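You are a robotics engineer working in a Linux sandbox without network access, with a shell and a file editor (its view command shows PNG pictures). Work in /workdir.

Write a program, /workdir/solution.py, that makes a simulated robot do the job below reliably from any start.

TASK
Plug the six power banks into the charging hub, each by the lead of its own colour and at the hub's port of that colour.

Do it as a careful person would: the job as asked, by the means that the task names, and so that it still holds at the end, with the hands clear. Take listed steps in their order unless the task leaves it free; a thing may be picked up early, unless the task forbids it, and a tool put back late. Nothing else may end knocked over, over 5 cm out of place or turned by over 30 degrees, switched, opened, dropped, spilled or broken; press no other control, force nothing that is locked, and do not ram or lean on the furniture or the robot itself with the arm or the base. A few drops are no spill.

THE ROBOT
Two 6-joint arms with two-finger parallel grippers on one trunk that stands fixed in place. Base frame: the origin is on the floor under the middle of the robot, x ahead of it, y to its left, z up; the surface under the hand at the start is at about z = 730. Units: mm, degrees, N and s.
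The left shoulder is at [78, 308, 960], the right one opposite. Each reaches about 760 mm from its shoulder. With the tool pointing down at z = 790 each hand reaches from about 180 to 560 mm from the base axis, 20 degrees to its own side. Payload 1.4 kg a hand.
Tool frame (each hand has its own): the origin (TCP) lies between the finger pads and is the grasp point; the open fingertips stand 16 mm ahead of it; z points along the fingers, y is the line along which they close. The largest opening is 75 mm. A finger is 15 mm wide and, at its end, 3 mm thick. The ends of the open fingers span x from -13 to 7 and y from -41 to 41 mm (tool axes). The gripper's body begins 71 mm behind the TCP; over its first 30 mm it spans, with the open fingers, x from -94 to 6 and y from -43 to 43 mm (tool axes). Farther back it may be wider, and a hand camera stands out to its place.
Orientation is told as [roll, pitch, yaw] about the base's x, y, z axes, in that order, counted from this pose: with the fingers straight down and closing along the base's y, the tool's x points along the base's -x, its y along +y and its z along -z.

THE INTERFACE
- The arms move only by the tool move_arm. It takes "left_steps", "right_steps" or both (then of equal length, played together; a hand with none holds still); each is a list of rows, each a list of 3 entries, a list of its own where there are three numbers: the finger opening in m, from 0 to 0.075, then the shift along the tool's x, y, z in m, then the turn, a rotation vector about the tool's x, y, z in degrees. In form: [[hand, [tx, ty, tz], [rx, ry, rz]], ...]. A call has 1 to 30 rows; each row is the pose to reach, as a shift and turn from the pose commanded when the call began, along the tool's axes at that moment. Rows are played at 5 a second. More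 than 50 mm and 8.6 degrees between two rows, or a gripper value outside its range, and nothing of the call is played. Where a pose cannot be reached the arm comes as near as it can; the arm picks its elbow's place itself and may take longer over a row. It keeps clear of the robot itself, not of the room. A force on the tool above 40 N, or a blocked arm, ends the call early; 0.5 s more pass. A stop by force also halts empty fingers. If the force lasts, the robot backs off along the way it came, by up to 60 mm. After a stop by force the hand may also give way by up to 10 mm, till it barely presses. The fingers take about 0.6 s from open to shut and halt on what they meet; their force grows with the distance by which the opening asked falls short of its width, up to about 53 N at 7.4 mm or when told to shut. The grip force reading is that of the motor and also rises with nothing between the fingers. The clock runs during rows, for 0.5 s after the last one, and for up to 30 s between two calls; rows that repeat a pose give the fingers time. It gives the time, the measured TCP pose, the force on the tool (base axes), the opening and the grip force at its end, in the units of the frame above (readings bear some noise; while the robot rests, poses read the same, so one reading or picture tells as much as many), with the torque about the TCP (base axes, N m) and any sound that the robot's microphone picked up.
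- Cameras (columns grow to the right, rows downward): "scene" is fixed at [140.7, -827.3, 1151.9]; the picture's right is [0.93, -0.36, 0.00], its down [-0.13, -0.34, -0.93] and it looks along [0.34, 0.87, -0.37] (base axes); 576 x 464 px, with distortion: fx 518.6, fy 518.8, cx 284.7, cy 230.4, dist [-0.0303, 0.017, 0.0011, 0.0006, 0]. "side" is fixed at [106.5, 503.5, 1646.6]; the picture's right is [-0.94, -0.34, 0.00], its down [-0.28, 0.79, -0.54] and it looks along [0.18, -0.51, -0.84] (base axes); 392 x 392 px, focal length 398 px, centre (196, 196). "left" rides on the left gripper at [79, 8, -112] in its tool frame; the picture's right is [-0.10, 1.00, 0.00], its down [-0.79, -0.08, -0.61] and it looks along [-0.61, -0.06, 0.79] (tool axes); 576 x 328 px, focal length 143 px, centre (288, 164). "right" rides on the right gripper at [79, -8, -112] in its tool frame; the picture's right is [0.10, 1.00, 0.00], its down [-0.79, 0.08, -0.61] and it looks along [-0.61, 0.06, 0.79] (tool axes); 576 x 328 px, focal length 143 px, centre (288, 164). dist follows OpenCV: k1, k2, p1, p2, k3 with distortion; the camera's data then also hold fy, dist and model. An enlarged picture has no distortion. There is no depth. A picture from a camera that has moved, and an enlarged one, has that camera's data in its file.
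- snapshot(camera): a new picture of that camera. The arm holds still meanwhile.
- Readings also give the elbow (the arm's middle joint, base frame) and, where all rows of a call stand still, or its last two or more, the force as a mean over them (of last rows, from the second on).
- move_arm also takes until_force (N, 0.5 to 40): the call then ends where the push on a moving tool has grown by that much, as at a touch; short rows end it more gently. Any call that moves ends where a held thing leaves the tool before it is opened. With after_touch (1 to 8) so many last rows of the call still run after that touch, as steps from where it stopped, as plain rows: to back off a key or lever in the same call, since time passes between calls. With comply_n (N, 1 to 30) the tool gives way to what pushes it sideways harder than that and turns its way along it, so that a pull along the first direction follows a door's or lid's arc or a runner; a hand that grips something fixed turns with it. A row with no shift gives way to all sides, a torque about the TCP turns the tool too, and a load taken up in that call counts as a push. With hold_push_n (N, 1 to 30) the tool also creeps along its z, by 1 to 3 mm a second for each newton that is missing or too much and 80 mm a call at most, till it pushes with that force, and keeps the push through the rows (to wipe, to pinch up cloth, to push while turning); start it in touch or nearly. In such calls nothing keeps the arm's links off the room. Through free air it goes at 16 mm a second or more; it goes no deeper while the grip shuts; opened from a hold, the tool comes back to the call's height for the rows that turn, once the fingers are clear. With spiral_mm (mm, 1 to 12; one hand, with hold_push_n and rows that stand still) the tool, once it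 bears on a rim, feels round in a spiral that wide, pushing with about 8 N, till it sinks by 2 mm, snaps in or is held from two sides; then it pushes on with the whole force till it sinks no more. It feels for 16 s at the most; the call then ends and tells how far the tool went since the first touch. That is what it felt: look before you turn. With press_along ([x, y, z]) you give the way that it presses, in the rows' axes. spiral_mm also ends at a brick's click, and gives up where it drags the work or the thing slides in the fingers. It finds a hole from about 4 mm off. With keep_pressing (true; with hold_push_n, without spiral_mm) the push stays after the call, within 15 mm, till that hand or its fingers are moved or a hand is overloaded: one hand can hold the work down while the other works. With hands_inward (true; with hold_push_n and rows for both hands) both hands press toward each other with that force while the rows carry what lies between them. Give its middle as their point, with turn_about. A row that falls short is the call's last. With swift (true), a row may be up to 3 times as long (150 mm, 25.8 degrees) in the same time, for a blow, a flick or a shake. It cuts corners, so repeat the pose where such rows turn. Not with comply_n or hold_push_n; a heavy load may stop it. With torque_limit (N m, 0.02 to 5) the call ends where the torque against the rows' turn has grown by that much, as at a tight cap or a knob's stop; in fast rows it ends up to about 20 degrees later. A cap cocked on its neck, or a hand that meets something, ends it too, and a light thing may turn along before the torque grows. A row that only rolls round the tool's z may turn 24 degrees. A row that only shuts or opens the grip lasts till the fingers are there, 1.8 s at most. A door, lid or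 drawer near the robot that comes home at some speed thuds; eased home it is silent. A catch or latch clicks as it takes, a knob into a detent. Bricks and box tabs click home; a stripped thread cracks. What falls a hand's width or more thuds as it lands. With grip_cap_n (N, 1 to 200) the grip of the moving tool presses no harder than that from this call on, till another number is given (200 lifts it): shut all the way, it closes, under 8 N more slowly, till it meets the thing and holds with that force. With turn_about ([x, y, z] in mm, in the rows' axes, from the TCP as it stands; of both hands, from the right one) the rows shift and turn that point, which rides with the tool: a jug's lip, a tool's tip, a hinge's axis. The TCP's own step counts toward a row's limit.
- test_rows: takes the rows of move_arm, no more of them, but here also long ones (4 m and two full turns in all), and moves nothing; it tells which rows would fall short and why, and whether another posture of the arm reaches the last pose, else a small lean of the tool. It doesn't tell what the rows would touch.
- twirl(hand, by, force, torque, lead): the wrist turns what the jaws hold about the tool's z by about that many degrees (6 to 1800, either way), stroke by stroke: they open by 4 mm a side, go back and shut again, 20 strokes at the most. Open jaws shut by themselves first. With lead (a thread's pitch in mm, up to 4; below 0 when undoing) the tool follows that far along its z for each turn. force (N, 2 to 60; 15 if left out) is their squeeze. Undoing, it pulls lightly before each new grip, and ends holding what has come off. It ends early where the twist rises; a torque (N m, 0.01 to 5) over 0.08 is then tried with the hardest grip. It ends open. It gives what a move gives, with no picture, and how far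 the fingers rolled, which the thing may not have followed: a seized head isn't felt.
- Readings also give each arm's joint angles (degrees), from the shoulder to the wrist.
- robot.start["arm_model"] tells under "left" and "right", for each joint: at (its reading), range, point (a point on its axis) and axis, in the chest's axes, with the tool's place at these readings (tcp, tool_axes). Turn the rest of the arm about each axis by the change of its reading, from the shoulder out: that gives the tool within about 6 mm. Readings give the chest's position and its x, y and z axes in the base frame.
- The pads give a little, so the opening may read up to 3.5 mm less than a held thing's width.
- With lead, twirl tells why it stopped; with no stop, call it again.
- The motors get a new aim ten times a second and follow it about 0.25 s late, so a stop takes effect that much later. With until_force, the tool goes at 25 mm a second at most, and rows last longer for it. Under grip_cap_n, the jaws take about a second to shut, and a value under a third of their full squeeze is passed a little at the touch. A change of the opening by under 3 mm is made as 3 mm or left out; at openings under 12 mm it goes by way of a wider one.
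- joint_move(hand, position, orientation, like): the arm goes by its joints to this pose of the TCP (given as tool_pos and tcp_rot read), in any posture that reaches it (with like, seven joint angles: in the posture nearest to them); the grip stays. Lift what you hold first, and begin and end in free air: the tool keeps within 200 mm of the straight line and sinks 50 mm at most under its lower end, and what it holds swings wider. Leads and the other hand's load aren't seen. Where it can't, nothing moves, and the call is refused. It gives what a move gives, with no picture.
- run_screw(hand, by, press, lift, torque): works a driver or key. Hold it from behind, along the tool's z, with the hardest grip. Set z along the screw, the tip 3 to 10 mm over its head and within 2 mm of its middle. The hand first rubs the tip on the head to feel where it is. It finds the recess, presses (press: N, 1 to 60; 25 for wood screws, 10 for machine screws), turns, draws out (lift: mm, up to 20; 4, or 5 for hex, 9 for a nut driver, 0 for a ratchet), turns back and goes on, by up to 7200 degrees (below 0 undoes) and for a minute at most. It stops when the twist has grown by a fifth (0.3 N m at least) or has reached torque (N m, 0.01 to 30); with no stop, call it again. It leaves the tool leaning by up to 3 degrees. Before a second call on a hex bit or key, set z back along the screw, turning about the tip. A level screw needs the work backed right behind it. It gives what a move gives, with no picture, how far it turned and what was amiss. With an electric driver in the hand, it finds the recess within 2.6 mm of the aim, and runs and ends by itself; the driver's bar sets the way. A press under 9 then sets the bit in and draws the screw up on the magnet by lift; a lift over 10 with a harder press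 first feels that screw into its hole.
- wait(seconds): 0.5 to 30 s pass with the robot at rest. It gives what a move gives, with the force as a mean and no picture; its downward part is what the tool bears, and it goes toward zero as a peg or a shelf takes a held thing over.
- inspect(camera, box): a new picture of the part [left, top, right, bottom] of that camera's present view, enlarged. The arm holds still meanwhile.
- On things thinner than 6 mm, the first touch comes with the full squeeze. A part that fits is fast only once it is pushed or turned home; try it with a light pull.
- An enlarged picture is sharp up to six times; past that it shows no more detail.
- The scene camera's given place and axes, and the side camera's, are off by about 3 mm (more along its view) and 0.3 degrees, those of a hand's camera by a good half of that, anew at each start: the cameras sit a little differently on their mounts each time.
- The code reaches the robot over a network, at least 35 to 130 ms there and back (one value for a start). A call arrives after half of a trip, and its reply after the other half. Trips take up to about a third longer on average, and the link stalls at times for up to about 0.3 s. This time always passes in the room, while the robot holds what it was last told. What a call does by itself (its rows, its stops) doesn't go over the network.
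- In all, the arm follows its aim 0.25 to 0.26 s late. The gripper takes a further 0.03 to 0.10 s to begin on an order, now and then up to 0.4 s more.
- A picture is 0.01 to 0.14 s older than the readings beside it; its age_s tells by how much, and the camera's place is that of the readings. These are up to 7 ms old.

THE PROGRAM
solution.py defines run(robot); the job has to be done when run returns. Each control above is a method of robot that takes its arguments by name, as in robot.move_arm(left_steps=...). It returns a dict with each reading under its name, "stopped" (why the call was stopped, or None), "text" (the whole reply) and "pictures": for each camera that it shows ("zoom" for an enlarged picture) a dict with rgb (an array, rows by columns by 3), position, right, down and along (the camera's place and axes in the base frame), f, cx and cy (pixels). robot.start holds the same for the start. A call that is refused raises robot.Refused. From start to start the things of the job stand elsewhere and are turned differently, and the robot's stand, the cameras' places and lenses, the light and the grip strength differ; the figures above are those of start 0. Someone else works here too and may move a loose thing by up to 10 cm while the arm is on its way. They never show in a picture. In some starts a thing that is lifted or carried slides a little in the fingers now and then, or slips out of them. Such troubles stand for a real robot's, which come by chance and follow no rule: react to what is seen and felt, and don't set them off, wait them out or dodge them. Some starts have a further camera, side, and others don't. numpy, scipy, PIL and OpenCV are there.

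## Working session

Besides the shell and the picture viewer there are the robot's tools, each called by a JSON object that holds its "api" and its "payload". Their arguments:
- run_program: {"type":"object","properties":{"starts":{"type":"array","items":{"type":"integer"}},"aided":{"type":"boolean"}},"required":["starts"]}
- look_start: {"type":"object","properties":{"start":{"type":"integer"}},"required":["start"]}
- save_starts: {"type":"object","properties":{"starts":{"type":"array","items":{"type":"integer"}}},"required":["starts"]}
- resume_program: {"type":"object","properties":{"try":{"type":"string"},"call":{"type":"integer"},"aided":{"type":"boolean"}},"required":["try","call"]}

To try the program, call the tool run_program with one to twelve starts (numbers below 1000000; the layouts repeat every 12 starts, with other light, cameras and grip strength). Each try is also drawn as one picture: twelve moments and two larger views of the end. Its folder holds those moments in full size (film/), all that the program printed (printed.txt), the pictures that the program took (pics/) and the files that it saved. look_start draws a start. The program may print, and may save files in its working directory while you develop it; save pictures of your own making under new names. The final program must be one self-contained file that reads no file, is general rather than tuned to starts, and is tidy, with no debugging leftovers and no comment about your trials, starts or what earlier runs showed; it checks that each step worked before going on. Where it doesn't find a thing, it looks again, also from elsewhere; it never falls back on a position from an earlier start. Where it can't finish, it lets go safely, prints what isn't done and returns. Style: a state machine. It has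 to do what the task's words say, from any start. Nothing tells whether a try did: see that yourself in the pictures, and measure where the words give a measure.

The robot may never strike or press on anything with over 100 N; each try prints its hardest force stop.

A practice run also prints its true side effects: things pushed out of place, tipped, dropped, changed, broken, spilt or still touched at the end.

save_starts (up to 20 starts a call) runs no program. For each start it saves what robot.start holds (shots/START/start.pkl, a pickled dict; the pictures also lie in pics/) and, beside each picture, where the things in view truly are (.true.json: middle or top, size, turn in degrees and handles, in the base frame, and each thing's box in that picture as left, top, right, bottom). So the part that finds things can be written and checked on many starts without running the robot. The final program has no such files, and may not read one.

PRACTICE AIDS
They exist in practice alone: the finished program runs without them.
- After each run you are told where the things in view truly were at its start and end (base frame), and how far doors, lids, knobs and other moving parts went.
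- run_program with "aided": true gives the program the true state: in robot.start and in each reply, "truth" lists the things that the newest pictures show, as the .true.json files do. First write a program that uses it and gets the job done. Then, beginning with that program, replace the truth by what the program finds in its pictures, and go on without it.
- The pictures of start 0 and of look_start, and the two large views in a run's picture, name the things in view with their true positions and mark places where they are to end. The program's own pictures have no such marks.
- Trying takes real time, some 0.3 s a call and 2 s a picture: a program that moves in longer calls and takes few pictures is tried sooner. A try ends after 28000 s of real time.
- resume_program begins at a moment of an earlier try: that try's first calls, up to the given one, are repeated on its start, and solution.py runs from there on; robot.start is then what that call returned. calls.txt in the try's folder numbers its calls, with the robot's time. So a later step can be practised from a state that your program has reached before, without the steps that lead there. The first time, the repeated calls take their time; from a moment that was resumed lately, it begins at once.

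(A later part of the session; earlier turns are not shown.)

```bash
cd /workdir; sed -n 450,870p src/h_job.py
```

```text
            self.ends += pair
        for end, arm, tilt in product(self.ends, self.arms, TILTS[::-1]):
            if arm.reserve(end.port_grasp(end.shape.seated, tilt).tool_pose(0), bend=38) >= 0:
                end.tilts[arm] = tilt
        return self.scan

    def scan(self):
        """Looks over the table for the plugs that come next, and from more standpoints while no lead shows both."""
        self.held = self.plan = None
        if any('pop' in arm.sounds for arm in self.arms):
            return self.review
        sought, side = self.next_ends(), self.arm.sign
        standpoints = [(np.clip(end.place[0] + 10, -200, -80), end.place[1], 170)
                       for end in sought if end.place is not None and len(sought) < 3]
        standpoints += [(x, side * y, z) for x, z, ys in ((-120, 170, (200, 50, -50, -200)), (-230, 170, (-200, 0, 200)),
                                                         (-40, 130, (290, 140, 20, -100, -290))) for y in ys]
        for end in sought:
            end.plug = None
        for count, place in enumerate(standpoints):
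            whole = [end.plug and (end.partner.plug or end.partner not in sought) for end in sought]
            if any(whole) if count > 6 else all(whole) and len(sought) < 3:
                break
            self.assign(self.look_down(place), sought)
        for end in sought:
            end.follow(self.plan, self.ends)
            if end.partner in sought and len(end.line) > 75:
                end.side = np.sign(turning(end.line))
                end.partner.side = -end.side
        return self.choose

    def choose(self):
        """Picks the lead to go on with, so that none ends up under many others, and the end of it that goes first.

        An end that is hard to get at goes first, while the lead can still be tugged freely. Otherwise the large plug
        does, as the hub bears a pull better than a bank, unless that would strand or bury the small one.
        """
        sought = self.next_ends()
        if not sought:
            return self.finish if self.reviewed else self.review
        trouble = {end: min(grasp.cost() for grasp in grasps(end.plug)) if end.plug else 4 * AWKWARD for end in sought}
        leads = {end.colour: [each for each in sought if each.colour == end.colour] for end in sought}
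        harm = np.zeros((len(COLOURS), len(COLOURS)))
        for end, other in product(self.ends, sought):
            harm[end.colour, other.colour] += end.colour != other.colour and end.hampers(other)
        done = [colour for colour in range(len(COLOURS)) if colour not in leads]

        def cost(order):
            return (sum(harm[done + list(order[:i]), colour].sum() ** 2 for i, colour in enumerate(order))
                    + sum(min(trouble[end], 4) / 20 + 2 * max(end.setbacks - 2, 0) for end in leads[order[0]]))

        order = min(permutations(leads), key=cost)
        dbg('choose', ''.join(COLOURS[c][0] for c in order), ' '.join('%s%s(%s):%.1f%s' % (COLOURS[e.colour][0], e.shape.name[0].upper(), '%d,%d,%d' % (*e.plug.T[:2, 3], angles(e.plug.T)[2]) if e.plug else '-', trouble[e], ''.join(COLOURS[c][0] + str(n) for c, n in e.under.items())) for e in sought))  #D
        poses = {end: end.plug.T for end in leads[order[0]] if end.plug}
        self.end = end = max(leads[order[0]], key=lambda end: (
            max(trouble[end], AWKWARD), len(poses) == 2 and -self.shifts(end, poses),
            not (end.partner.plug and abs(end.partner.place[1] - end.port[1]) < 40), end.shape is LARGE))
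        if end.plug and end.covered():
            return self.trace
        if end.plug:
            return self.study
        return self.scan if len(leads) > 1 else self.review if end.pushed and not self.reviewed else self.trace

    def study(self):
        """Looks closely at the plug, and settles which arm takes it, how, and where to."""
        end = self.end
        x, y = end.plug.T[:2, 3]
        self.look_down([min(x + 50, -30), y, 130], np.interp(x, [-120, -50], [-3, 12]))
        view = self.arm.look(end.plug.T[:3, 3] - 25 * end.plug.T[:3, 0], 3.5)
        near = [plug for plug in self.chart(view).plugs(end.colour) if plug.shape is end.shape]
        if not near:
            dbg('  lost', mark(view, end.plug))  #D
            end.plug, end.misgrips = None, end.misgrips + 1
            if end.misgrips > 1:
                return self.trace
            raise Trouble('it is not where it was seen')
        end.plug, end.place = near[0], near[0].T[:3, 3]
        dbg('  study', end.plug.T[:3, 3], angles(end.plug.T), '%.2f' % end.plug.trust, mark(view, end.plug))  #D
        end.follow(self.plan, self.ends)
        if end.hook or end.covered():
            dbg('  hooked', end.hook)  #D
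            return self.trace
        chance = np.random.default_rng(self.setbacks)
        costs = {(grasp, arm): grasp.cost() + end.misgrips * (1.5 + chance.random())
                 for arm in self.arms for grasp in grasps(end.plug, end.tilts.get(arm, TILTS[0]))}
        handicap = {arm: 2 * (arm not in end.tilts) + 0.01 * (arm is not self.arm) for arm in self.arms}
        for grasp, arm in sorted(costs, key=lambda way: costs[way] + handicap[way[1]]):
            if costs[grasp, arm] < AWKWARD + min(end.moves, 4) + 2 * end.partner.seated and self.can_take(arm, grasp):
                if arm not in end.tilts:
                    for place in (-220, y / 3, 170), (-100, y / 3, 170):
                        self.look_down(place)
                self.grasp, direct = grasp, grasp.firm and arm in end.tilts
                if not self.use(arm).can_go(*(grasp.tool_pose(height, grasp.sweep) for height in (90, 0))):
                    continue
                self.drop = None if direct else self.free_place()
                if self.drop is None and not direct:
                    break
                dbg('  grasp', arm.side, 'firm' if grasp.firm else (grasp.spot[:2, 3], angles(grasp.spot)[2].round()), 'tilt %d' % grasp.tilt, 'play %d sweep %d cost %.1f first %.1f snag %d shove %d' % (grasp.opening - grasp.width + .1, grasp.sweep, grasp.cost(), min(costs.values()), grasp.snag(), grasp.shove()), '' if self.drop is None else 'drop %s %d' % (self.drop[:2, 3], angles(self.drop)[2]))  #D
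                return self.hover
        dbg('  awkward %.1f' % min(costs.values()))  #D
        return self.trace

    def trace(self):
        """Looks at the whole lead of a plug that is hidden or hard to get at, and settles how to tug it into the open."""
        end = self.end
        for y in [end.place[1]] if end.plug else self.arm.sign * np.array([170, -170, 0]):
            self.look_down([-220, y, 170])
            self.look_down([-90, y, 170])
        end.follow(self.plan, self.ends)
        covered = end.covered()
        end.moves += 1
        if len(end.line) < 20:
            end.line, end.hook = self.hidden_course(), 0
        end.place = end.line[0]
        LOG[self.plan.view.n].update(line=end.line, plan=self.plan.kind)  #D
        for tug in self.ways_to_free():
            for arm in sorted(self.arms, key=lambda arm: arm is not self.nearer_arm(tug.spot[1, 3])):
                if self.can_follow(arm, tug):
                    self.tug = tug
                    dbg('  tug' if tug.way is not None else '  hoist', arm.side, end.line[0, :2], tug.spot[:2, 3], tug.way[:2] if tug.way is not None else tug.berth[:2, 3], 'cost %.1f hook %d' % (tug.cost, end.hook), tug.landing[:2], '' if tug.way is not None else 'hang %d yaw %d>%d spot %d' % (tug.plugs[0, 0], angles(tug.bend)[2], angles(tug.berth)[2], angles(tug.spot)[2]), '#%d' % self.plan.view.n)  #D
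                    return self.pinch
        if not (end.hook or covered):
            raise Trouble('no hand can get at it')
        end.moves += 2
        return self.study

    def pinch(self):
        """Finds the cable from just above, and pinches it."""
        arm, tug = self.arm, self.tug
        arm.offsets, arm.opening = arm.usual_offsets, tug.OPENING
        arm.move(tug.tool_pose(90), tug.tool_pose(45))
        self.lead = 0.8 * (arm.joints(tug.tool_pose(45)) - arm.q)
        strands = Plan(arm.look(tug.spot[:3, 3], 3), self.solids()).strands(self.end.colour)
        off = [carry(inv(strand), tug.spot[:3, 3]) for strand in strands]
        if not any(norm(each) < 18 for each in off):
            raise Trouble('its cable is not where it was seen')
        nearest = np.argmin([norm(each) + 15 * abs(strand[:3, 1] @ tug.spot[:3, 0]) for each, strand in zip(off, strands)])
        tug.spot = pose(carry(strands[nearest], off[nearest] * [1, 0, 0]), tug.spot[:3, :3])
        arm.move(tug.tool_pose(20), lead=self.lead, pace=10)
        self.lead = self.lead + 0.7 * (arm.joints(tug.tool_pose(20)) - arm.q)
        arm.move(tug.tool_pose(-4), lead=self.lead, pace=6)
        arm.grip(0, 5 * tug.SQUEEZE)
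        arm.grip(0, tug.SQUEEZE)
        dbg('  pinch', arm.gap, off[nearest], carry(inv(tug.spot), arm.fingertips()))  #D
        if not 0.4 < arm.gap < 5:
            raise Trouble(f'the fingers shut to {arm.gap:.0f} mm on its cable')
        return self.pull

    def pull(self):
        """Pulls the cable along its way, and lets go of it. The light grip slips before a caught lead is torn out."""
        arm, tug = self.arm, self.tug
        *path, above = tug.path(arm)
        arm.move(*path, lead=self.lead, pace=12)
        slipped = arm.gap < 0.4
        dbg('  pulled', arm.gap)  #D
        arm.grip(tug.OPENING)
        arm.move(above, pace=25, rest=0)
        if slipped:
            raise Trouble('its cable slipped out of the fingers')
        self.end.misgrips, self.end.place = 0, tug.landing
        if isinstance(tug, Hoist):
            self.end.partner.place = tug.landing
        return self.scan

    def hover(self):
        """Brings the fingers over the plug, and measures its place from there."""
        arm, grasp = self.arm, self.grasp
        self.end.misgrips += 1
        arm.offsets, arm.opening = arm.usual_offsets, NARROW
        arm.move(grasp.tool_pose(90, grasp.sweep), grasp.tool_pose(48, grasp.sweep))
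        self.lead = 0.8 * (arm.joints(grasp.tool_pose(48, grasp.sweep)) - arm.q)
        arm.register(arm.look(carry(arm.where(), [0, 0, 30]), 2), self.station.parts())
        self.measure_lying(steady=False)
        return self.descend

    def descend(self):
        """Lowers the fingers round the plug. They open only just above it, so that no cable gets between them."""
        arm, grasp = self.arm, self.grasp
        above = grasp.tool_pose(14, grasp.sweep)
        for attempt in range(4):
            arm.move(*[grasp.tool_pose(30, grasp.sweep)] * (attempt > 0), above, lead=self.lead, pace=8)
            self.lead = self.lead + 0.7 * (arm.joints(above) - arm.q)
            error = carry(inv(grasp.frame()), arm.fingertips()) - [grasp.sweep, 0, 14]
            dbg('  err', error)  #D
            if (abs(error[:2]) < [3, (grasp.opening - grasp.width) / 6]).all():
                break
        arm.grip(grasp.opening)
        if grasp.sweep:
            arm.move(grasp.tool_pose(0, grasp.sweep), grasp.tool_pose(0, -3), lead=self.lead, pace=5, rest=0)
        arm.move(grasp.tool_pose(-2), lead=self.lead, pace=4)
        return self.take

    def take(self):
        """Makes sure that the plug lies between the fingers, and shuts them. One that is caught askew is only shifted."""
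        arm, grasp, plug = self.arm, self.grasp, self.grasp.plug
        ahead, height = 0, -2
        for attempt in range(5):
            error = self.measure_lying(steady=True)
            if abs(error[1]) > (grasp.opening - grasp.width) / 2 + 2.5:
                raise Trouble('a finger came down on it')
            if attempt == 4 or (abs(error[0]) < 3 and error[2] < 3):
                break
            clear = grasp.tool_pose(5 + attempt, ahead)
            ahead, height = np.clip(ahead - 0.8 * error[0], -14, 14), height - np.clip(error[2] - 1.5, 0, 3)
            arm.move(clear, grasp.tool_pose(5 + attempt, ahead), grasp.tool_pose(height, ahead), lead=self.lead, pace=4)
        off = inv(grasp.frame()) @ arm.where()
        arm.grip(0)
        dbg('  gap', arm.gap, carry(inv(grasp.frame()), arm.fingertips()))  #D
        if not self.holding_flat():
            arm.look(plug.T[:3, 3], 4)  #D
            if not 6 < arm.gap < grasp.width + 3.5 * (grasp.clutter() < 1.5):
                raise Trouble(f'the fingers shut to {arm.gap:.0f} mm on it')
            self.drop = self.any_place(askew=True)
        self.end.misgrips, self.tries, self.regripped = 0, 0, False
        squared = pose(off[:3, 3] * [1, 0, 1], tool((0, 0, 0), np.degrees(np.arcsin(off[0, 2])))[:3, :3])
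        self.held = inv(grasp.frame() @ squared) @ pose(plug.T[:3, 3], euler(0, *angles(plug.T)[1:]))
        return self.lift

    def lift(self):
        """Draws the plug out from under other cables, and raises it."""
        arm, grasp = self.arm, self.grasp
        back = pose(-grasp.snag() * flat(grasp.plug.T)[:3, 0])
        if grasp.snag():
            arm.move(back @ grasp.tool_pose(4), pace=10, rest=0)
        arm.move(back @ grasp.tool_pose(CARRY_HEIGHT), pace=15, rest=0)
        self.check_grip()
        return self.offer if self.drop is None else self.shift

    def shift(self):
        """Lays the plug on its free place, drawing its cable straight behind it.

        One that changes sides is first swung out wide, to undo the loop. One that is turned far comes in from high up,
        so that the bend falls behind it. One that is held on edge is tipped.
        """
        arm, grasp, end = self.arm, self.grasp, self.end
        sides = np.sign(np.array([grasp.plug.T[1, 3], self.drop[1, 3]]) - end.partner.port[1])
        height = np.interp(abs(angles(inv(self.drop) @ flat(grasp.plug.T))[2]), [30, 90], [40, 190])
        grasp.plug.T = self.drop
        if end.partner.seated and sides[0] != sides[1]:
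            self.travel(arm.within_reach(pose([0, 120 * sides[1], 0]) @ grasp.tool_pose(CARRY_HEIGHT)))
        self.travel(arm.within_reach(arm.leaning(pose(-0.6 * height * self.drop[:3, 0]) @ grasp.tool_pose(height))))
        hanging = -carry(grasp.tool_pose(0) @ self.held, end.shape.bounds)[:, 2].min()
        down = grasp.tool_pose(max(hanging - 3, -1))
        if arm.gap < grasp.width - 2.5:
            down = pose(7 * UP) @ self.drop @ pose(axes=euler(35 * (-1) ** end.moves)) @ inv(self.drop) @ down
        arm.move(pose(14 * UP) @ down, pace=15, rest=0)
        arm.move(down, pace=6)
        arm.grip(grasp.width + 14)
        arm.move(pose(30 * UP) @ down, grasp.tool_pose(90), rest=0)
        end.moves, end.place = end.moves + 1, self.drop[:3, 3]
        return self.scan

    def offer(self):
        """Measures the held plug before a port of another colour, and brings it in front of its own.

        An earlier push may have drawn its bank out of the rack. So it then comes in level, which slides that back.
        """
        arm, end = self.arm, self.end
        ports = np.array([other.port[1] - end.port[1] for other in self.ends if other is not end])
        aside = ports[(abs(ports) - 0.3 * arm.sign * ports).argmin()]
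        self.travel(pose([0, aside, 0]) @ end.staged @ inv(self.held))
        moved = {other.colour for other in self.ends if other.pushed and other.shape is SMALL} - {end.colour}
        registered = arm.register(arm.look(end.port + [0, aside / 2, 0], 2.2), self.station.parts(without=moved))
        self.seat_view = arm.look((arm.where() @ self.held)[:3, 3], 6), arm.where()
        if not (self.measure_held([(0, 0, rise) for rise in (-3, 0, 3)], (-16, -8, 0, 8, 16)) and self.sits_well()):
            dbg('  BAD SEAT')  #D
            self.drop = self.any_place()
            return self.shift
        arm.move(end.staged @ inv(self.held), pace=15, rest=0)
        depths = (-58, 0, 0, -22) if end.pushed and end.shape is SMALL else (-22,)
        arm.move(*[pose(3 * UP) @ end.at_port(depth) @ inv(self.held) for depth in depths], pace=10)
        if not (self.sight_port() or registered):
            return self.withdraw
        self.lead = np.zeros(6)
        self.touch((-16, -12, -10, -8, -6, -6), ())
        self.lead = self.joints_at(-6) - arm.q
        arm.register(arm.look(end.port, 2.6), self.marks, (3, 1.5, 0.7), least=45)
        return self.align

    def align(self):
        """Touches the port with the tip again and again, each time aiming off by the last error.

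        The touches also tell how far the plug is from the camera. A tip that stays put in spite of a new aim is
        already held by the port's mouth.
        """
        arm, end = self.arm, self.end
        aside = np.array([(0, 0, 0), (0, 0, 0), (0, 0, 0.9), (0, 0, -0.9)][self.tries])
        last = last_lead = None
        for touch in range(10):
            self.touch((-12, -12, -10, -8, -6, -4, -2, 0, 2), (1, 1) if touch else (3, 3, 1, 1))
            error = self.tip_offset() - aside
            if error[0] < -8:
                raise Trouble('something is in the way of its port')
            if abs(error[1:]).max() > 8:
                break
            if last is not None and norm(error - last) < 0.35 and abs(error[1:]).max() < 3.5:
                self.lead = last_lead
                dbg('  go stuck', error)  #D
                return self.push
            ray = end.port - (arm.where() @ arm.mount)[:3, 3]
            nearer = -ray / ray[0] * (error[0] - 0.5) * (0.4 if touch and abs(error[0]) < 1.5 else 0.9)
            self.held = inv(arm.where()) @ pose(nearer) @ arm.where() @ self.held
            if norm(nearer) > 1.5:
                self.measure_held([(0, 0, 0)], [0])
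            last, last_lead = carry(arm.where() @ self.held, end.shape.tip) - end.port - aside, self.lead
            if abs(last[1:]).max() < 0.9 + 0.07 * touch and (touch == 0 or error[0] < 1.8):
                dbg('  go', last)  #D
                return self.push
            self.lead = self.lead + 0.6 * (arm.joints(pose(-last * [0, 1, 1]) @ arm.where()) - arm.q)
        return self.withdraw

    def push(self):
        """Pushes the plug till it snaps home, and once more if it stays short of the stop.

        One that is far in without a snap is let go of and looked at. Any other is drawn out.
        """
        arm, end = self.arm, self.end
        end.pushed, self.reviewed = True, False
        arm.sounds.discard('snap')
        for _ in range(2):
            self.press(2, end.shape.force)
            end.seated = 'snap' in arm.sounds
            depth = self.tip_offset()[0]
            dbg('  F', end.shape.force)  #D
            if not 2 < depth < end.shape.seated - 0.3:
                break
        if end.seated or self.regripped or depth > end.shape.seated - 2.5:
            return self.release
        self.press(-10, -14 if depth > 2 else -5)
        return self.withdraw

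    def withdraw(self):
        """Takes the plug back from its port, to offer it again."""
        self.arm.move(self.end.at_port(-25) @ inv(self.held), self.end.staged @ inv(self.held), pace=10, rest=0)
        self.tries += 1
        if self.tries > 3:
            raise Trouble('it does not go into its port')
        return self.offer

    def release(self):
        """Takes the load off the plug in its port, and lets go of it."""
        arm, end = self.arm, self.end
        arm.move(end.at_port(self.depth()) @ inv(self.held), lead=self.lead, rest=1)
        arm.grip(2 * end.shape.half[1] + 10)
        arm.move(pose([0, 0, 25]) @ arm.where(), pose([-10, 0, 70]) @ arm.where(), pace=18, rest=0)
        return self.scan if end.seated else self.review

    def review(self):
        """Looks at the ports, more often where a plug doesn't seem home, and goes back to such a plug."""
        self.end = self.drop = self.held = None
        ends = sorted((end for end in self.ends if end.pushed), key=lambda end: -self.arm.sign * end.port[1])
        for end in ends:
            end.views, end.out = [], 0.0
        for end in ends:
            for y in end.port[1] + np.array([-15, 15, 0, -8, 8]):
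                if -3 < end.votes() < 2:
                    self.look_down([-30, y, 130], -3)
                    view = self.arm.look([-25, y, PORT_HEIGHT], 3)
                    for other in ends:
                        other.views += [view] * bool(abs(other.port[1] - y) < 95)
            if end.shape is SMALL and end.votes() < 2:
                end.out = self.station.drawn_out(end.views, end.colour)
        dbg('review', ' '.join(COLOURS[e.colour][0] + e.shape.name[0].upper() + str(np.array(e.depths()) - e.shape.seated) + 'OUT%d' % e.out * bool(e.out) for e in ends))  #D
        self.reviewed = True
        for arm in self.arms:
            arm.sounds.clear()
        for end in ends:
            end.seated = end.votes() > (-3 if end.seated else 1)
        for end in ends:
            amiss = end.out and end.repeats < 2 if end.seated else end in self.open_ends()
            if amiss and (depth := np.median(end.depths() or [EMPTY])) > -3:
                end.repeats, end.moves = end.repeats + 1, end.moves + 1
                self.end, self.grasp, self.reviewed = end, end.port_grasp(depth - end.out, TILTS[0]), False
                self.use(max(self.arms, key=lambda arm: arm.reserve(self.grasp.tool_pose(0))))
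                return self.regrip
        return self.scan

    def regrip(self):
        """Takes hold of a plug that is in its port but not home, and slides its bank back if that has come out."""
        arm, grasp = self.arm, self.grasp
        arm.offsets, arm.opening, self.lead, self.tries = arm.usual_offsets, grasp.opening, np.zeros(6), 0
        arm.move(grasp.tool_pose(70), grasp.tool_pose(35))
        self.marks = self.station.parts()
        if not arm.register(arm.look(self.end.port, 2.4), self.marks, least=40):
            raise Trouble('its port does not show')
        for height in (24, 16, 0):
            arm.move(grasp.tool_pose(height), lead=self.lead, pace=5)
            self.lead = self.lead + 0.7 * (arm.joints(grasp.tool_pose(height)) - arm.q)
        arm.grip(0)
        dbg('  gap', arm.gap, carry(inv(grasp.frame()), arm.fingertips()))  #D
        if not self.holding_flat():
            raise Trouble(f'the fingers shut to {arm.gap:.0f} mm on it')
        self.held, self.regripped = inv(arm.where()) @ grasp.plug.T, True
        if self.end.out:
            arm.move(pose([self.end.out, 0, 0]) @ grasp.tool_pose(0), lead=self.lead, pace=5)
        return self.push

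    def recover(self):
        """Gets clear. A plug that was on its way to its port is laid on a free place; any other is let go of."""
        arm = self.arm
        carried = self.end and self.held is not None and not (self.end.seated or self.regripped) and self.holding()
        if carried and arm.fingertips()[2] > 12 and self.depth() < 1.5:
            back = pose([min(-90 - arm.fingertips()[0], 0), 0, 0]) @ arm.where()
            if self.drop is None:
                self.drop = self.any_place()
                arm.move(back, pose([0, 0, CARRY_HEIGHT - arm.fingertips()[2]]) @ back, pace=10, rest=0)
                return self.shift
            arm.move(back, pose([0, 0, 5 - arm.fingertips()[2]]) @ back, pace=10)
        self.end = None
        arm.grip(min(arm.gap + 12, OPEN))
        arm.move(pose([0, 0, max(110 - arm.where()[2, 3], 0)]) @ arm.where(), pace=20, rest=0)
        if self.setbacks >= (PATIENCE if self.ends else 8):
            return self.finish
        return self.scan if self.ends else self.survey

    def finish(self):
        for arm in self.arms:
            self.park(arm)


def run(robot):
    Job(robot).run()
```

```bash
cd /workdir; cat src/d_arm.py src/g_grasp.py
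```

```text
# ---------------------------------------------------------------- the arms

STIFFNESS = np.radians([80, 80, 80, 10, 10, 10])  # N m for each degree that a joint lags its aim
OPEN = 75.0
FULL_SQUEEZE = 200
TABLE_LEVEL = 730.0
TRUNK_EDGE = np.array([160.0, 845.0])  # x and z of the upper front edge of the plate that the arms stand on
CORNER = np.array([7.0, 0, 16])  # the lowest place of the fingertips, with the tool tilted forward


def fingers(opening):
    """Points on each of the two fingers, in the tool's frame."""
    up = np.arange(0, 88, 4.0)
    thickness = np.interp(up, [0, 27, 60, 87], [2.5, 8.5, 21, 26])
    one = np.concatenate([np.stack([7 - deep * (14 + 0.9 * up), opening / 2 + out * thickness, 16 - up], 1)
                          for deep in (0, 0.5, 1) for out in (0, 1)])
    return [one, one * [1, -1, 1]]


class Trouble(Exception):
    """A step that did not work."""


class Arm:
    """One arm. Its poses are true ones in the station's frame: the readings, corrected by the joints' offsets."""

    def __init__(self, robot, side):
        start = robot.start
        self.robot, self.side, self.sign = robot, side, 1 if side == 'left' else -1
        self.chain = Chain(start['arm_model'][side], pose(start['chest position'], np.transpose(start['chest axes'])))
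        self.station = pose([0, 0, TABLE_LEVEL])
        self.offsets = self.usual_offsets = np.zeros(6)
        self.opening, self.sounds = OPEN, set()
        self.take(start)
        self.aim = self.read
        picture = start['pictures'][side]
        self.cast = colour_cast(picture['rgb'])
        self.lens = View(picture, self.cast)
        self.mount = inv(self.read) @ self.lens.read

    def take(self, reply):
        self.read = pose(reply[self.side + '_tool_pos'], euler(*reply[self.side + '_tcp_rot'])) @ tool((0, 0, 0), 0)
        self.q = self.chain.solve(self.read, np.array(reply[self.side + '_joint angles'])[Chain.JOINTS])[0]
        self.gap = reply[self.side + '_finger_gap']
        self.stopped = reply['stopped']
        self.listen(reply)

    def listen(self, reply):
        self.sounds |= {sound for sound in ('snap', 'pop') if sound in reply.get('heard', '')}

    def correction(self, q, offsets=None):
        """Turns a pose that is read at the joint angles q into the true one."""
        offsets = self.offsets if offsets is None else offsets
        return inv(self.station) @ self.chain.forward(q + offsets) @ inv(self.chain.forward(q))

    def where(self):
        return self.correction(self.q) @ self.read

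    def fingertips(self):
        return carry(self.where(), CORNER)

    def joints(self, T):
        return self.chain.solve(self.station @ T, self.q + self.offsets)[0] - self.offsets

    def reserve(self, T, bend=48):
        """How far the joints stay from their limits and the hand from the trunk; below 0 the pose is out of reach.

        The elbow has to be bent that much, as a stretched arm is hard to place.
        """
        goal = self.station @ T
        swing = self.sign * np.degrees(np.arctan2(*(self.chain.points[0] - goal[:3, 3])[1::-1] * [1, -1]))
        q, miss = self.chain.solve(goal, np.array([swing, 40, 90, 30, 90, 0.0]))
        q = q - self.usual_offsets
        bulges = carry(self.chain.forward(q), [self.mount[:3, 3], (0, 35, -85), (0, -35, -85), (-70, 0, -80), (0, 0, 0)])
        clear = norm(np.maximum(bulges[:, ::2] - TRUNK_EDGE, 0), axis=1).min() - 42
        return -miss if miss > 0.5 else min(abs(q[:, None] - self.chain.limits).min() - 8, q[2] - bend, clear)

    def spans(self, places):
        """Which of these places on the table are near enough to the shoulder to be worth a try."""
        return norm(places - carry(inv(self.station), self.chain.points[0])[:2], axis=1) < 570

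    def within_reach(self, T):
        """That pose, drawn toward the middle of the arm's range till the arm reaches it."""
        easy = carry(inv(self.station), [380, self.sign * 280, 900])
        for _ in range(40):
            if self.reserve(T) >= 0:
                break
            T = pose((easy - T[:3, 3]) * [1, 1, 0] * 0.06) @ T
        return T

    def leaning(self, T):
        """That pose, with the fingers turned away from the shoulder as far as the wrist needs at that height."""
        away = (T[:3, 3] - carry(inv(self.station), self.chain.points[0])) * [1, 1, 0]
        lean = np.interp(T[2, 3], [90, 280, 400], [0, 25, 42]) * np.cross(away, [0, 0, 1]) / norm(away)
        return pose(T[:3, 3], turn(lean) @ T[:3, :3])

    def room(self, T, opening, solids):
        """How near the hand would come to the boxes around these solids."""
        camera = self.mount[:3, 3] + np.mgrid[-1:2, -1:2, -1:2].reshape(3, -1).T * 18
        points = carry(T, np.concatenate(fingers(opening) + [camera]))
        return min(norm(points - np.clip(points, solid.min(0), solid.max(0)), axis=1).min() for solid in solids)

    def rows(self, aims):
        steps = [inv(self.aim) @ aim for aim in aims]
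        rows = [[self.opening / 1000, (step[:3, 3] / 1000).tolist(), turn_of(step).tolist()] for step in steps]
        return {self.side + '_steps': rows}

    def can_go(self, *goals):
        """Asks the robot whether the arm would get through these poses."""
        reply = self.robot.test_rows(**self.rows([self.chain.forward(self.joints(T)) for T in goals]))
        return 'fall short' not in reply['text']

    def play(self, aims, may_stall=False, **options):
        """Commands these poses (as they would be read), one to a row where the step allows it."""
        while aims:
            aims = [row for start, goal in zip([self.aim] + aims, aims) for row in self.line(start, goal, 45)]
            now, aims = aims[:30], aims[30:]
            reply = self.robot.move_arm(**self.rows(now), **options)
            self.take(reply)
            self.aim = self.read if self.stopped else now[-1]
            if self.stopped and not (may_stall and 'blocked' in self.stopped):
                raise Trouble(f'the {self.side} arm was stopped: {self.stopped}')
            if 'out of reach' in reply['text']:
                dbg('   SHORT', [l for l in reply['text'].split('\n') if 'out of reach' in l][0][50:], self.read[:3, 3], angles(self.read @ tool((0, 0, 0), 0)))  #D
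                self.settle()

    def settle(self):
        """Commands the pose that the arm is at. A row that falls short leaves the commanded pose unknown."""
        self.aim = self.read
        goal = self.station @ self.within_reach(inv(self.station) @ self.read)
        self.take(self.robot.joint_move(hand=self.side, position=goal[:3, 3].tolist(), like=np.insert(self.q, 2, 0).tolist(),
                                        orientation=angles(goal @ tool((0, 0, 0), 0)).tolist()))
        self.aim = self.read if self.stopped else goal

    def line(self, start, goal, pace):
        count = int(np.ceil(max(norm(goal[:3, 3] - start[:3, 3]) / pace, norm(turn_of(goal @ inv(start))) / 7.5, 0.1)))
        return [between(start, goal, k / count) for k in range(1, count + 1)]

    def move(self, *goals, pace=35.0, lead=0.0, rest=1):
        """Goes through the goals in straight lines, pace mm to a row. The joints aim past them by lead."""
        aims = [self.aim]
        for goal in goals:
            aims += self.line(aims[-1], self.chain.forward(self.joints(goal) + lead), pace)
        self.play(aims[1:] + aims[-1:] * rest)

    def lead_for(self, force, point):
        """How far the joints must aim past their place for the point to push with that force."""
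        _, axes, points = self.chain.links(self.q + self.offsets)
        return np.cross(axes, carry(self.station, point) - points) @ (self.station[:3, :3] @ force) / 1000 / STIFFNESS

    def register(self, view, parts, reaches=(5, 3, 1.5, 0.7), least=60):
        """Refines the joints' offsets for this posture by the parts of the station that the view shows.

        If too little of their outlines is found, it is sought twice as far off.
        """
        for wider in (), (2 * reaches[0],):
            fit = Fit([view], parts, lambda x, _: view.T @ inv(self.correction(view.q, self.offsets + x) @ view.read),
                      np.full(6, 0.5), wider + reaches)
            if fit.matched >= least:
                self.offsets = self.offsets + fit.x
                view.T = self.correction(view.q) @ view.read
                return True
        return False

    def grip(self, opening, squeeze=FULL_SQUEEZE):
        self.opening = opening
        self.play([self.aim] * (3 if squeeze == FULL_SQUEEZE else 8), grip_cap_n=squeeze)

    def look(self, target, zoom):
        size = np.array(self.lens.kind.shape[::-1])
        box = np.round(size / zoom)
        corner = np.clip(np.round(self.lens.project(target, self.where() @ self.mount) - box / 2), 0, size - box)
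        reply = self.robot.inspect(camera=self.side, box=np.r_[corner, corner + box].astype(int).tolist())
        self.listen(reply)
        view = View(reply['pictures']['zoom'], self.cast)
        view.q, view.T = self.q, self.correction(self.q) @ view.read
        view.fingers = [carry(inv(self.mount), finger) for finger in fingers(self.gap)]
        return view


# ---------------------------------------------------------------- ways to take hold

TILTS = (30.0, 41.0)  # of the fingers on a plug; the second one is for a port at the limit of the arm's reach


def flat(T):
    """That pose, laid level on the table."""
    return pose([*T[:2, 3], 0], euler(yaw=angles(T)[2]))


def cells(T, along, across, step=1.0):
    """The cells of a rectangle in a level frame: their own two coordinates, and their places."""
    u, v = np.mgrid[along[0]:along[1] + step / 2:step, across[0]:across[1] + step / 2:step]
    return u, v, carry(T, np.stack([u, v, 0 * u], -1))


def clutter(plan, frame, opening, own):
    """How much fingers that come down at this frame would meet cables. own tells the places that are to be gripped."""
    half = opening / 2
    u, v, places = cells(frame, (-14, 30), (-half - 10, half + 10))
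    under = np.interp(abs(v) - half, [0, 4.5, 5], [1, 0.1, 0]) * np.interp(u, [-4, -3, 8, 16, 17], [0, 1, 1, 0.3, 0])
    return (~own(places) * ((plan.at(places) >= 0) * under / 10 + plan.at(places, plan.raised) / 16)).sum()


def astray(places):
    """How far these places lie outside the part of the table where a plug is easy to take."""
    return norm(places[..., :2] - np.clip(places[..., :2], [-215, -275], [-75, 275]), axis=-1)


class Grasp:
    """A way to take a plug. Its spot is where the fingertips shut, in the level frame of the plug.

    They come down sweep mm ahead of it and go back from there, which shoves other cables off the plug.
    Only a firm grasp, on the back of the body, is good for plugging in. The others serve to shift the plug.
    """

    def __init__(self, plug, spot=None, play=14.0, sweep=0.0, tilt=TILTS[0]):
        self.plug, self.sweep, self.tilt = plug, sweep, tilt
        self.firm = spot is None
        self.spot = pose([tilt / 4 - 2.5 - plug.shape.half[0], 0, 0]) if self.firm else spot
        self.width = 2 * plug.shape.half[1]
        self.opening = self.width + play

    def frame(self, T=None):
        """The spot, at the level of the plug's underside, for the plug as it lies or at the pose T."""
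        T = self.plug.T if T is None else T
        level = carry(T, self.spot[:3, 3])[2] - abs(T[2, 1:3]) @ self.plug.shape.half[1:]
        return pose(level * UP) @ flat(T) @ self.spot

    def tool_pose(self, height, ahead=0.0, T=None):
        pitch = np.clip(angles(self.plug.T if T is None else T)[1], -4, 16)
        return self.frame(T) @ tool([ahead, 0, height], self.tilt - self.firm * pitch) @ pose(-CORNER)

    def own(self, places):
        """Which of these places show the plug, or its cable right behind it."""
        plug, (u, v, _) = self.plug, np.moveaxis(carry(inv(flat(self.plug.T)), places), -1, 0)
        return (plug.plan.at(places) == plug.colour) & (u < plug.shape.half[0] + 4) & (abs(v) < plug.shape.half[1] + 3)

    def snag(self):
        """How far the plug must be drawn back to come out from under other cables."""
        tip, half = self.plug.shape.tip[0], self.plug.shape.half[1]
        start = min(self.spot[0, 3] + self.sweep + 4, tip + 12)
        u, _, places = cells(flat(self.plug.T), (start, tip + 12), (-half - 2, half + 2))
        crossing = u[(self.plug.plan.at(places) >= 0) & ~self.own(places)]
        return tip + 15 - crossing.min() if len(crossing) > 8 else 0.0

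    def shove(self):
        """How far the fingers would shove a lead that is plugged in."""
        plan, back = self.plug.plan, self.snag() + 5
        u, _, places = cells(self.frame(), (-back, self.sweep), (-self.opening / 2, self.opening / 2))
        met = u[plan.at(places, plan.plugged) & ~self.own(places)]
        return np.median(met) + back if len(met) > 20 else 0.0

    def clutter(self):
        return clutter(self.plug.plan, self.frame() @ pose([self.sweep, 0, 0]), self.opening, self.own)

    def cost(self):
        return (self.clutter() + 3 * (not self.firm) + 2 * (self.sweep > 0) + self.sweep / 25 + self.shove() / 6
                + (14 - self.opening + self.width) / 12 + (self.tilt > TILTS[0]))


def grasps(plug, tilt=TILTS[0]):
    """The ways to take a plug that lies on the table."""
    length = plug.shape.half[0]
    return ([Grasp(plug, play=play, sweep=sweep, tilt=tilt) for play in (14, 9) for sweep in range(0, 41, 5)]
            + [Grasp(plug, turned @ pose([-6, 0, 0]), play, tilt=0) for play in (14, 9) for turned in EITHER_WAY]
            + [Grasp(plug, pose([along, 0, 0]) @ ABOUT, play) for play in (14, 9) for along in (length - 6, 9 - length)])


class Tug:
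    """A way to draw a plug into the open by its cable: the level pose where that is pinched, and the way it is pulled."""
    OPENING, SQUEEZE = 18.0, 4

    def __init__(self, spot, way, landing, cost):
        self.spot, self.way, self.landing, self.cost = spot, way, landing, cost

    def tool_pose(self, height, frame=None):
        """Near the robot the fingers point a little back, which keeps the hand off the trunk."""
        frame = self.spot if frame is None else frame
        lean = np.interp(frame[0, 3], [-285, -215], [15, 0])
        tilt, roll = 8 - (lean + 8 * lean / 15) * frame[0, 0], np.clip(lean * frame[1, 0], -10, 10)
        return frame @ tool([0, 0, height + max(-tilt / 4, 0)], tilt, roll=roll) @ pose(-CORNER)

    def path(self, arm):
        """The tool poses from the pinch to the place where the cable is let go of, and the one above that."""
        steps = (12, 0.1), (12, 0.6), (12, 1), (3, 1), (80, 1)
        return [self.tool_pose(height, pose(share * self.way) @ self.spot) for height, share in steps]


class Hoist(Tug):
    """A way to lift a loose lead near its bend till it hangs free of the others, and to lay it on top of them.

    bend is the level pose at the fingers with x into the bend, and berth is where that is laid.
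    plugs are the places of its two plugs in that frame, once it is.
    """

    def __init__(self, spot, bend, plugs, covered, cost, berth=None):
        super().__init__(spot, None, None if berth is None else carry(berth, plugs[0]), cost)
        self.bend, self.plugs, self.covered, self.berth = bend, plugs, covered, berth

    def path(self, arm):
        """A lead that lay on it may ride up on a plug. To shed that, the plugs are set down and tipped over it."""
        short, long = np.sort(self.plugs[:, 0]) + 25
        goal, ahead = self.berth @ inv(self.bend) @ self.spot, self.berth[:3, 0]
        run = min(long + 15, (-45 - goal[0, 3]) / ahead[0])
        steps = [(height, self.spot) for height in (12, 90, 180, long + 25)]
        if self.covered and self.spot[0, 3] < -150:
            past = pose([80, 0, 0]) @ self.spot
            steps += [(short - 10, self.spot), (short - 70, past), (long + 45, past)]
        steps += [(long + 45, pose(run * ahead) @ goal)]
        for share in 1, 0.7, 0.35, 0.1, 0:
            steps.append((3 + (long + 15) * share ** 0.85, pose(run * share ** 1.2 * ahead) @ goal))
        return [arm.leaning(self.tool_pose(height, frame)) for height, frame in steps + [(80, goal)]]


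def pinches(plan, colour, line, steps):
    """For these steps along a cable: the level pose for the fingers, and how hard the cable is to pinch there."""
    for i in steps:
        spot = pose(line[i], euler(yaw=wrap(yaw_of(line[i - 2] - line[i + 2]), 180)))
        met = clutter(plan, spot, Tug.OPENING, lambda at: (plan.at(at) == colour) & (abs(carry(inv(spot), at)[..., 1]) < 5))
        yield i, spot, met + 5 * (plan.at(line[i]) != colour)


def hoists(plan, colour, line):
    """The ways to lift the lead that has this course, best first. It is still open where they lay it.

    It hangs straight from its bend, but a cable that lies on it close to the fingers would be carried along.
    """
    if len(line) < 45:
        return []
    apex = 10 + (norm(line[20:] - line[:-20], axis=1) + abs(np.arange(10, len(line) - 10) - 59) / 4).argmin()
    side = 1 if turning(line[max(apex - 30, 0):apex + 30]) > 0 else -1
    covers, found = np.array(list(plan.covers(colour, line))), []
    for i, spot, met in pinches(plan, colour, line, range(max(apex - 26, 2), min(apex + 27, len(line) - 2), 2)):
        more = STEP * (i - apex)
        bend = pose(line[i], euler(yaw=yaw_of(line[i + 2] - line[i - 2]) + 90 * side))
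        plugs = np.array([[LEG + more, 22 * side, 0], [LEG - more, -22 * side, 0]])
        cost = met + abs(more) / 20 + (14 - abs(covers - i).min(initial=14)) / 2.5
        found.append(Hoist(spot, bend, plugs, len(covers) > 0, cost))
    return sorted(found, key=lambda hoist: hoist.cost)


def tugs(plan, end):
    """The tugs that move the plug at the start of that end's line, best first. Each try asks for a longer one.

    No tug takes the fingers across a lead that is plugged in, draws its own lead tight, or shoves a plug ahead.
    """
    colour, line, other = end.colour, end.line, end.partner
    needed = STEP * end.hook + 40 if end.hook else 30 * min(end.moves, 5)
    crowding = plan.crowding(colour)
    fence = cv2.dilate((plan.plugged & (plan.kind != colour)).astype(np.uint8), np.ones((9, 9)))
    crossings = np.flatnonzero(plan.at(line, fence))
    fence = cv2.dilate(fence, np.ones((11, 11)))
    ways = np.array([length * heading(yaw) for yaw in range(0, 360, 15) for length in range(40, 201, 15)])
    found = []
    for i, spot, met in pinches(plan, colour, line, range(max(12, end.hook + 4), len(line) - 2, 2)):
        place = line[i]
        pivot = crossings[crossings < i].max(initial=0)
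        goals = place + ways
        reach = norm(goals - line[pivot], axis=1)
        gain = reach - STEP * (i - pivot)
        landings = (line[np.clip(gain // STEP, 0, pivot).astype(int)]
                    + (goals - line[pivot]) * (np.maximum(gain - STEP * pivot, 0) / np.maximum(reach, 1))[:, None])
        passed = np.linspace(place, goals, 30)
        good = (gain > 25) & (abs(goals[:, :2] + [175, 0]) < [115, 310]).all(1) & ~plan.at(passed, fence).any(0)
        for plug in [line[0]] + [other.place] * bool(other.plug and not other.seated):
            good &= norm(goals - plug, axis=1) > norm(place - plug) - 15
        if other.seated:
            good &= norm(goals - other.port, axis=1) < max(norm(place - other.port) + 12, LEAD_LENGTH - STEP * i - 50)
            good &= KDTree(line[max(i + 20, 70):]).query(passed)[0].min(0) > 15
        buckling = 2 * ((crossings > i) & (crossings < i + 25)).any()
        costs = (plan.at(landings, crowding) + astray(landings) / 6 + norm(ways, axis=1) / 80 - 4 * gain / norm(ways, axis=1)
                 + np.maximum(needed - gain, 0) / 10 + met + buckling + i / 60)
        found += [Tug(spot, *each) for each in zip(ways[good], landings[good], costs[good])]
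    return sorted(found, key=lambda tug: tug.cost)
```

```bash
cd /workdir; ls runs/041_start28; grep -n "review" -A14 runs/041_start28/out.txt | cut -c1-420 | head -90; grep -n "pS\|purple small" runs/041_start28/out.txt | head -5 | cut -c1-100
```

```text
calls.txt
check.pkl
film
film.png
log.pkl
out.txt
pics
printed.txt
solution.py
323:> review  @704 1116s
324-  bank red [0.3 264.9 0.2] 0.4 56
325-  bank red [-13.5 264.7 -0.5] 0.4 65
326-  bank red [-13.1 264.8 -0.4] 0.4 68
327-  bank red [-14.0 265.1 0.3] 0.2 113
328-  bank red [-11.5 265.5 0.6] -0.1 90
329-  bank purple [-3.8 -264.4 -0.1] 0.2 38
330-  bank purple [-3.6 -264.9 -0.1] -0.0 53
331-  bank purple [-3.5 -263.8 -0.0] -0.0 29
332-  bank purple [-3.6 -264.9 0.1] 0.2 76
333:review rS[1.5 1.5 1.5]OUT13 gS[-0.5 -5.7 -0.2 0.5 -0.5] yS[0.3 -11.7 -11.9 0.3 0.5 0.0] gL[-0.2 0.1 0.1 -0.2 -0.2 0.1 -0.2] bL[-0.4 -0.4] rL[0.1 0.3 0.1 0.1 0.1 0.1] pL[0.3 0.3 0.3 0.3 0.3 0.3 0.1] yL[-0.4 -0.2 -0.7] oL[0.1 -0.4] bS[0.5 0.8 0.8 0.8] oS[1.0 1.0 0.8 1.0] pS[-4.0 -3.7 -3.7]
334-  gap 11.2 [1.0 0.3 0.6]
335-  tip [-2.6 -0.4 -0.6] #300 
336-  F 21
337:> review  @778 1186s
338-  bank red [-14.8 265.1 0.2] 0.2 105
339-  bank red [-14.1 264.9 -0.1] 0.3 62
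340-  bank red [-13.8 264.8 -0.2] 0.3 64
341-  bank red [-14.3 265.1 0.2] 0.2 111
342-  bank purple [-3.8 -264.8 -0.1] 0.1 39
343-  bank purple [-3.3 -264.9 -0.1] 0.1 53
344-  bank purple [-3.3 -263.5 -0.0] -0.3 39
345:review rS[1.5 2.6 2.3 2.3]OUT14 gS[-0.5 -0.5 -0.7] yS[-11.7 0.0 0.0 0.5] gL[-0.2 0.1 0.1 -0.2 0.1 -0.2 -0.2] bL[-0.4] rL[0.1 0.1 0.1 0.1 0.1 0.1] pL[0.3 0.3 0.3 0.3 0.3 0.3 0.1] yL[-0.2 -0.2 -0.7] oL[0.1 -0.2] bS[0.5 1.0 1.0] oS[1.0 1.3 1.3] pS[-4.0 -3.5 -3.5]
346-  gap 11.3 [1.8 0.1 0.6]
347-  tip [-2.7 -0.4 -0.9] #338 
348-  F 21
349:> review  @846 1251s
350-  bank red [-14.6 265.2 0.4] 0.0 102
351-  bank red [-13.5 264.8 -0.1] 0.3 61
352-  bank red [-13.1 264.8 -0.3] 0.3 65
353-  bank red [-14.0 265.0 0.2] 0.3 108
354-  bank green [-13.9 219.9 -0.2] 0.5 58
355-  bank green [-11.1 220.2 -0.1] 0.7 26
356-  bank green [-11.2 220.0 -0.0] 0.6 49
357-  bank green [-11.2 220.1 -0.0] 0.4 48
358-  bank green [0.9 220.3 0.4] 0.3 76
359-  bank green [1.3 219.9 0.0] 0.2 45
360-  bank green [-3.5 220.2 0.0] 0.2 59
361-  bank green [-13.9 219.9 -0.2] 0.4 61
362-  bank green [-0.1 220.1 -0.0] 0.1 48
363-  bank purple [-3.9 -264.7 -0.1] 0.1 38
--
367:review rS[1.5 2.6 2.6 2.3 1.3]OUT13 gS[-2.0 -0.7 -0.7 -1.2 -2.0]OUT11 yS[-11.7 -11.7 0.3 0.3 -3.7 -0.2 0.5 0.5] gL[0.1 -0.4 -0.2 -0.4 -0.2 -0.2 -0.2] bL[-1.0] rL[-0.4 -0.2 0.1 0.1 0.1 0.1] pL[-0.2 0.3 0.3 0.3 0.3 0.3 0.3] yL[-0.2 -0.2 -0.4] oL[0.1 -0.2] bS[0.8 0.8 1.0 0.8] oS[0.8 1.3 1.0 0.8] pS[-4.2 -3.7 -4.5]
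368-  gap 11.3 [-0.6 0.1 -0.3]
369-  tip [-4.5 0.5 -0.4] #386 
370-  F 21
371:> review  @929 1327s
372-  bank red [-5.6 265.1 0.3] 0.2 57
373-  bank red [-13.3 264.8 -0.3] 0.3 64
374-  bank red [-13.4 264.9 -0.3] 0.3 67
375-  bank red [-14.0 264.9 0.1] 0.3 106
376-  bank red [-13.2 264.8 -0.1] 0.3 64
377-  bank green [0.6 220.0 0.2] 0.1 47
378-  bank green [0.0 220.0 0.0] 0.8 28
379-  bank green [-13.4 220.1 0.1] 0.6 54
380-  bank green [-11.0 219.8 -0.0] 0.5 49
381-  bank green [-10.8 220.1 -0.0] 0.5 51
382-  bank purple [-3.8 -264.9 -0.1] 0.1 39
383-  bank purple [-3.5 -264.9 -0.1] 0.0 54
384-  bank purple [-3.5 -263.8 -0.0] -0.1 34
385:review rS[2.1 1.8 1.5 1.8]OUT13 gS[0.0 -0.2 -0.5 -0.2]OUT10 yS[0.3 -11.7 -11.7 0.5 0.8 0.0] gL[-0.2 0.1 0.1 -0.2 -0.2 0.1 0.1] bL[] rL[0.3 0.1 0.1 0.1 0.1] pL[0.3 0.3 0.3 0.3 0.3 0.3] yL[-0.4 -0.4 -0.7] oL[0.1 -0.2] bS[0.8 0.8 1.0] oS[0.8 1.0 1.3] pS[-4.2 -3.7 -4.0]
386-  gap 11.3 [0.6 0.1 0.8]
387-  tip [-3.3 0.7 0.0] #424 
388-  F 21
389:> review  @997 1392s
390-  bank red [0.5 265.0 0.1] 0.3 56
391-  bank red [-14.1 264.8 -0.1] 0.3 60
392-  bank red [-13.8 264.9 -0.3] 0.4 67
393-  bank red [-14.3 265.0 0.4] 0.2 111
394-  bank red [-13.7 264.8 -0.2] 0.3 65
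395-  bank green [1.1 220.1 0.0] 0.4 51
396-  bank green [-14.9 220.1 -0.0] 0.8 28
397-  bank green [-11.5 220.1 -0.0] 0.9 52
398-  bank green [-13.5 219.9 0.1] 0.8 55
399-  bank green [-11.2 220.2 -0.0] 0.7 51
400-  bank purple [-3.8 -264.9 -0.1] 0.1 39
401-  bank purple [-3.3 -264.7 -0.1] 0.0 53
402-  bank purple [-3.6 -263.7 0.1] -0.1 35
403:review rS[2.1 2.1 2.1 2.1]OUT13 gS[0.5 0.0 0.0 0.5]OUT11 yS[0.3 -11.9 -11.9 0.5 0.3 0.5] gL[0.1 0.1 0.1 -0.2 0.1 0.1 -0.4] bL[] rL[0.1 0.1 0.1 0.1 -0.4] pL[0.6 0.3 0.3 0.3 -0.2 0.1 0.1] yL[-0.2 -0.4 -0.4] oL[-0.2 -0.4] bS[0.5 1.0 0.8] oS[1.0 1.3 1.0] pS[-4.0 -3.5 -3.7]
404-  gap 11.3 [0.8 -2.5 0.5]
405-  tip [8.1 0.2 -1.3] #462 
406-  F 21
407:> review  @1063 1453s
408-  bank red [0.7 265.3 0.1] 0.4 23
409-  bank red [-6.6 265.0 0.4] 0.2 68
410-  bank red [-13.1 265.1 -0.1] 0.1 64
411-  bank red [-13.7 264.8 0.5] 0.1 109
412-  bank red [-13.1 265.1 0.2] 0.1 112
413:review pS[-0.7 -1.0 -1.2] oS[1.5 1.3 1.0] bS[1.0 1.0 0.8] oL[-0.2 -0.4 -0.4] yL[-0.4 -0.7 -0.4 -0.7] pL[0.3 0.3] rL[-0.2 0.1 -0.2] bL[-0.2 -0.2] gL[0.1 0.1 0.1] yS[0.3 0.3 -6.2 -11.7 -11.2] gS[0.8 0.8 -5.5 -10.7 -11.2 -10.9] rS[2.1 1.8 2.1]OUT13
414-> scan  @1103 1484s
2:choose brypgo gL(-141,-261,16):0.7 gS(-120,-291,18):0.7 bL(-31,111,25):0.7 bS(-51,152,27):-0.0r38 
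54:choose rypog gL(-139,-253,15):0.8 gS(-117,-283,18):-0.0 rL(-137,145,0):0.4 rS(-144,93,4):-0.0 pL(
93:choose ypog gL(-141,-262,16):1.1 gS(-120,-291,18):0.2 pL(-80,-182,21):3.8 pS(-92,-138,31):5.8 yL(
147:choose pgo gL(-141,-262,16):1.5 gS(-120,-291,18):0.5 pL(-80,-182,20):3.8 pS(-91,-138,31):7.6 oL(
148:> study purple small plug @369 598s
```

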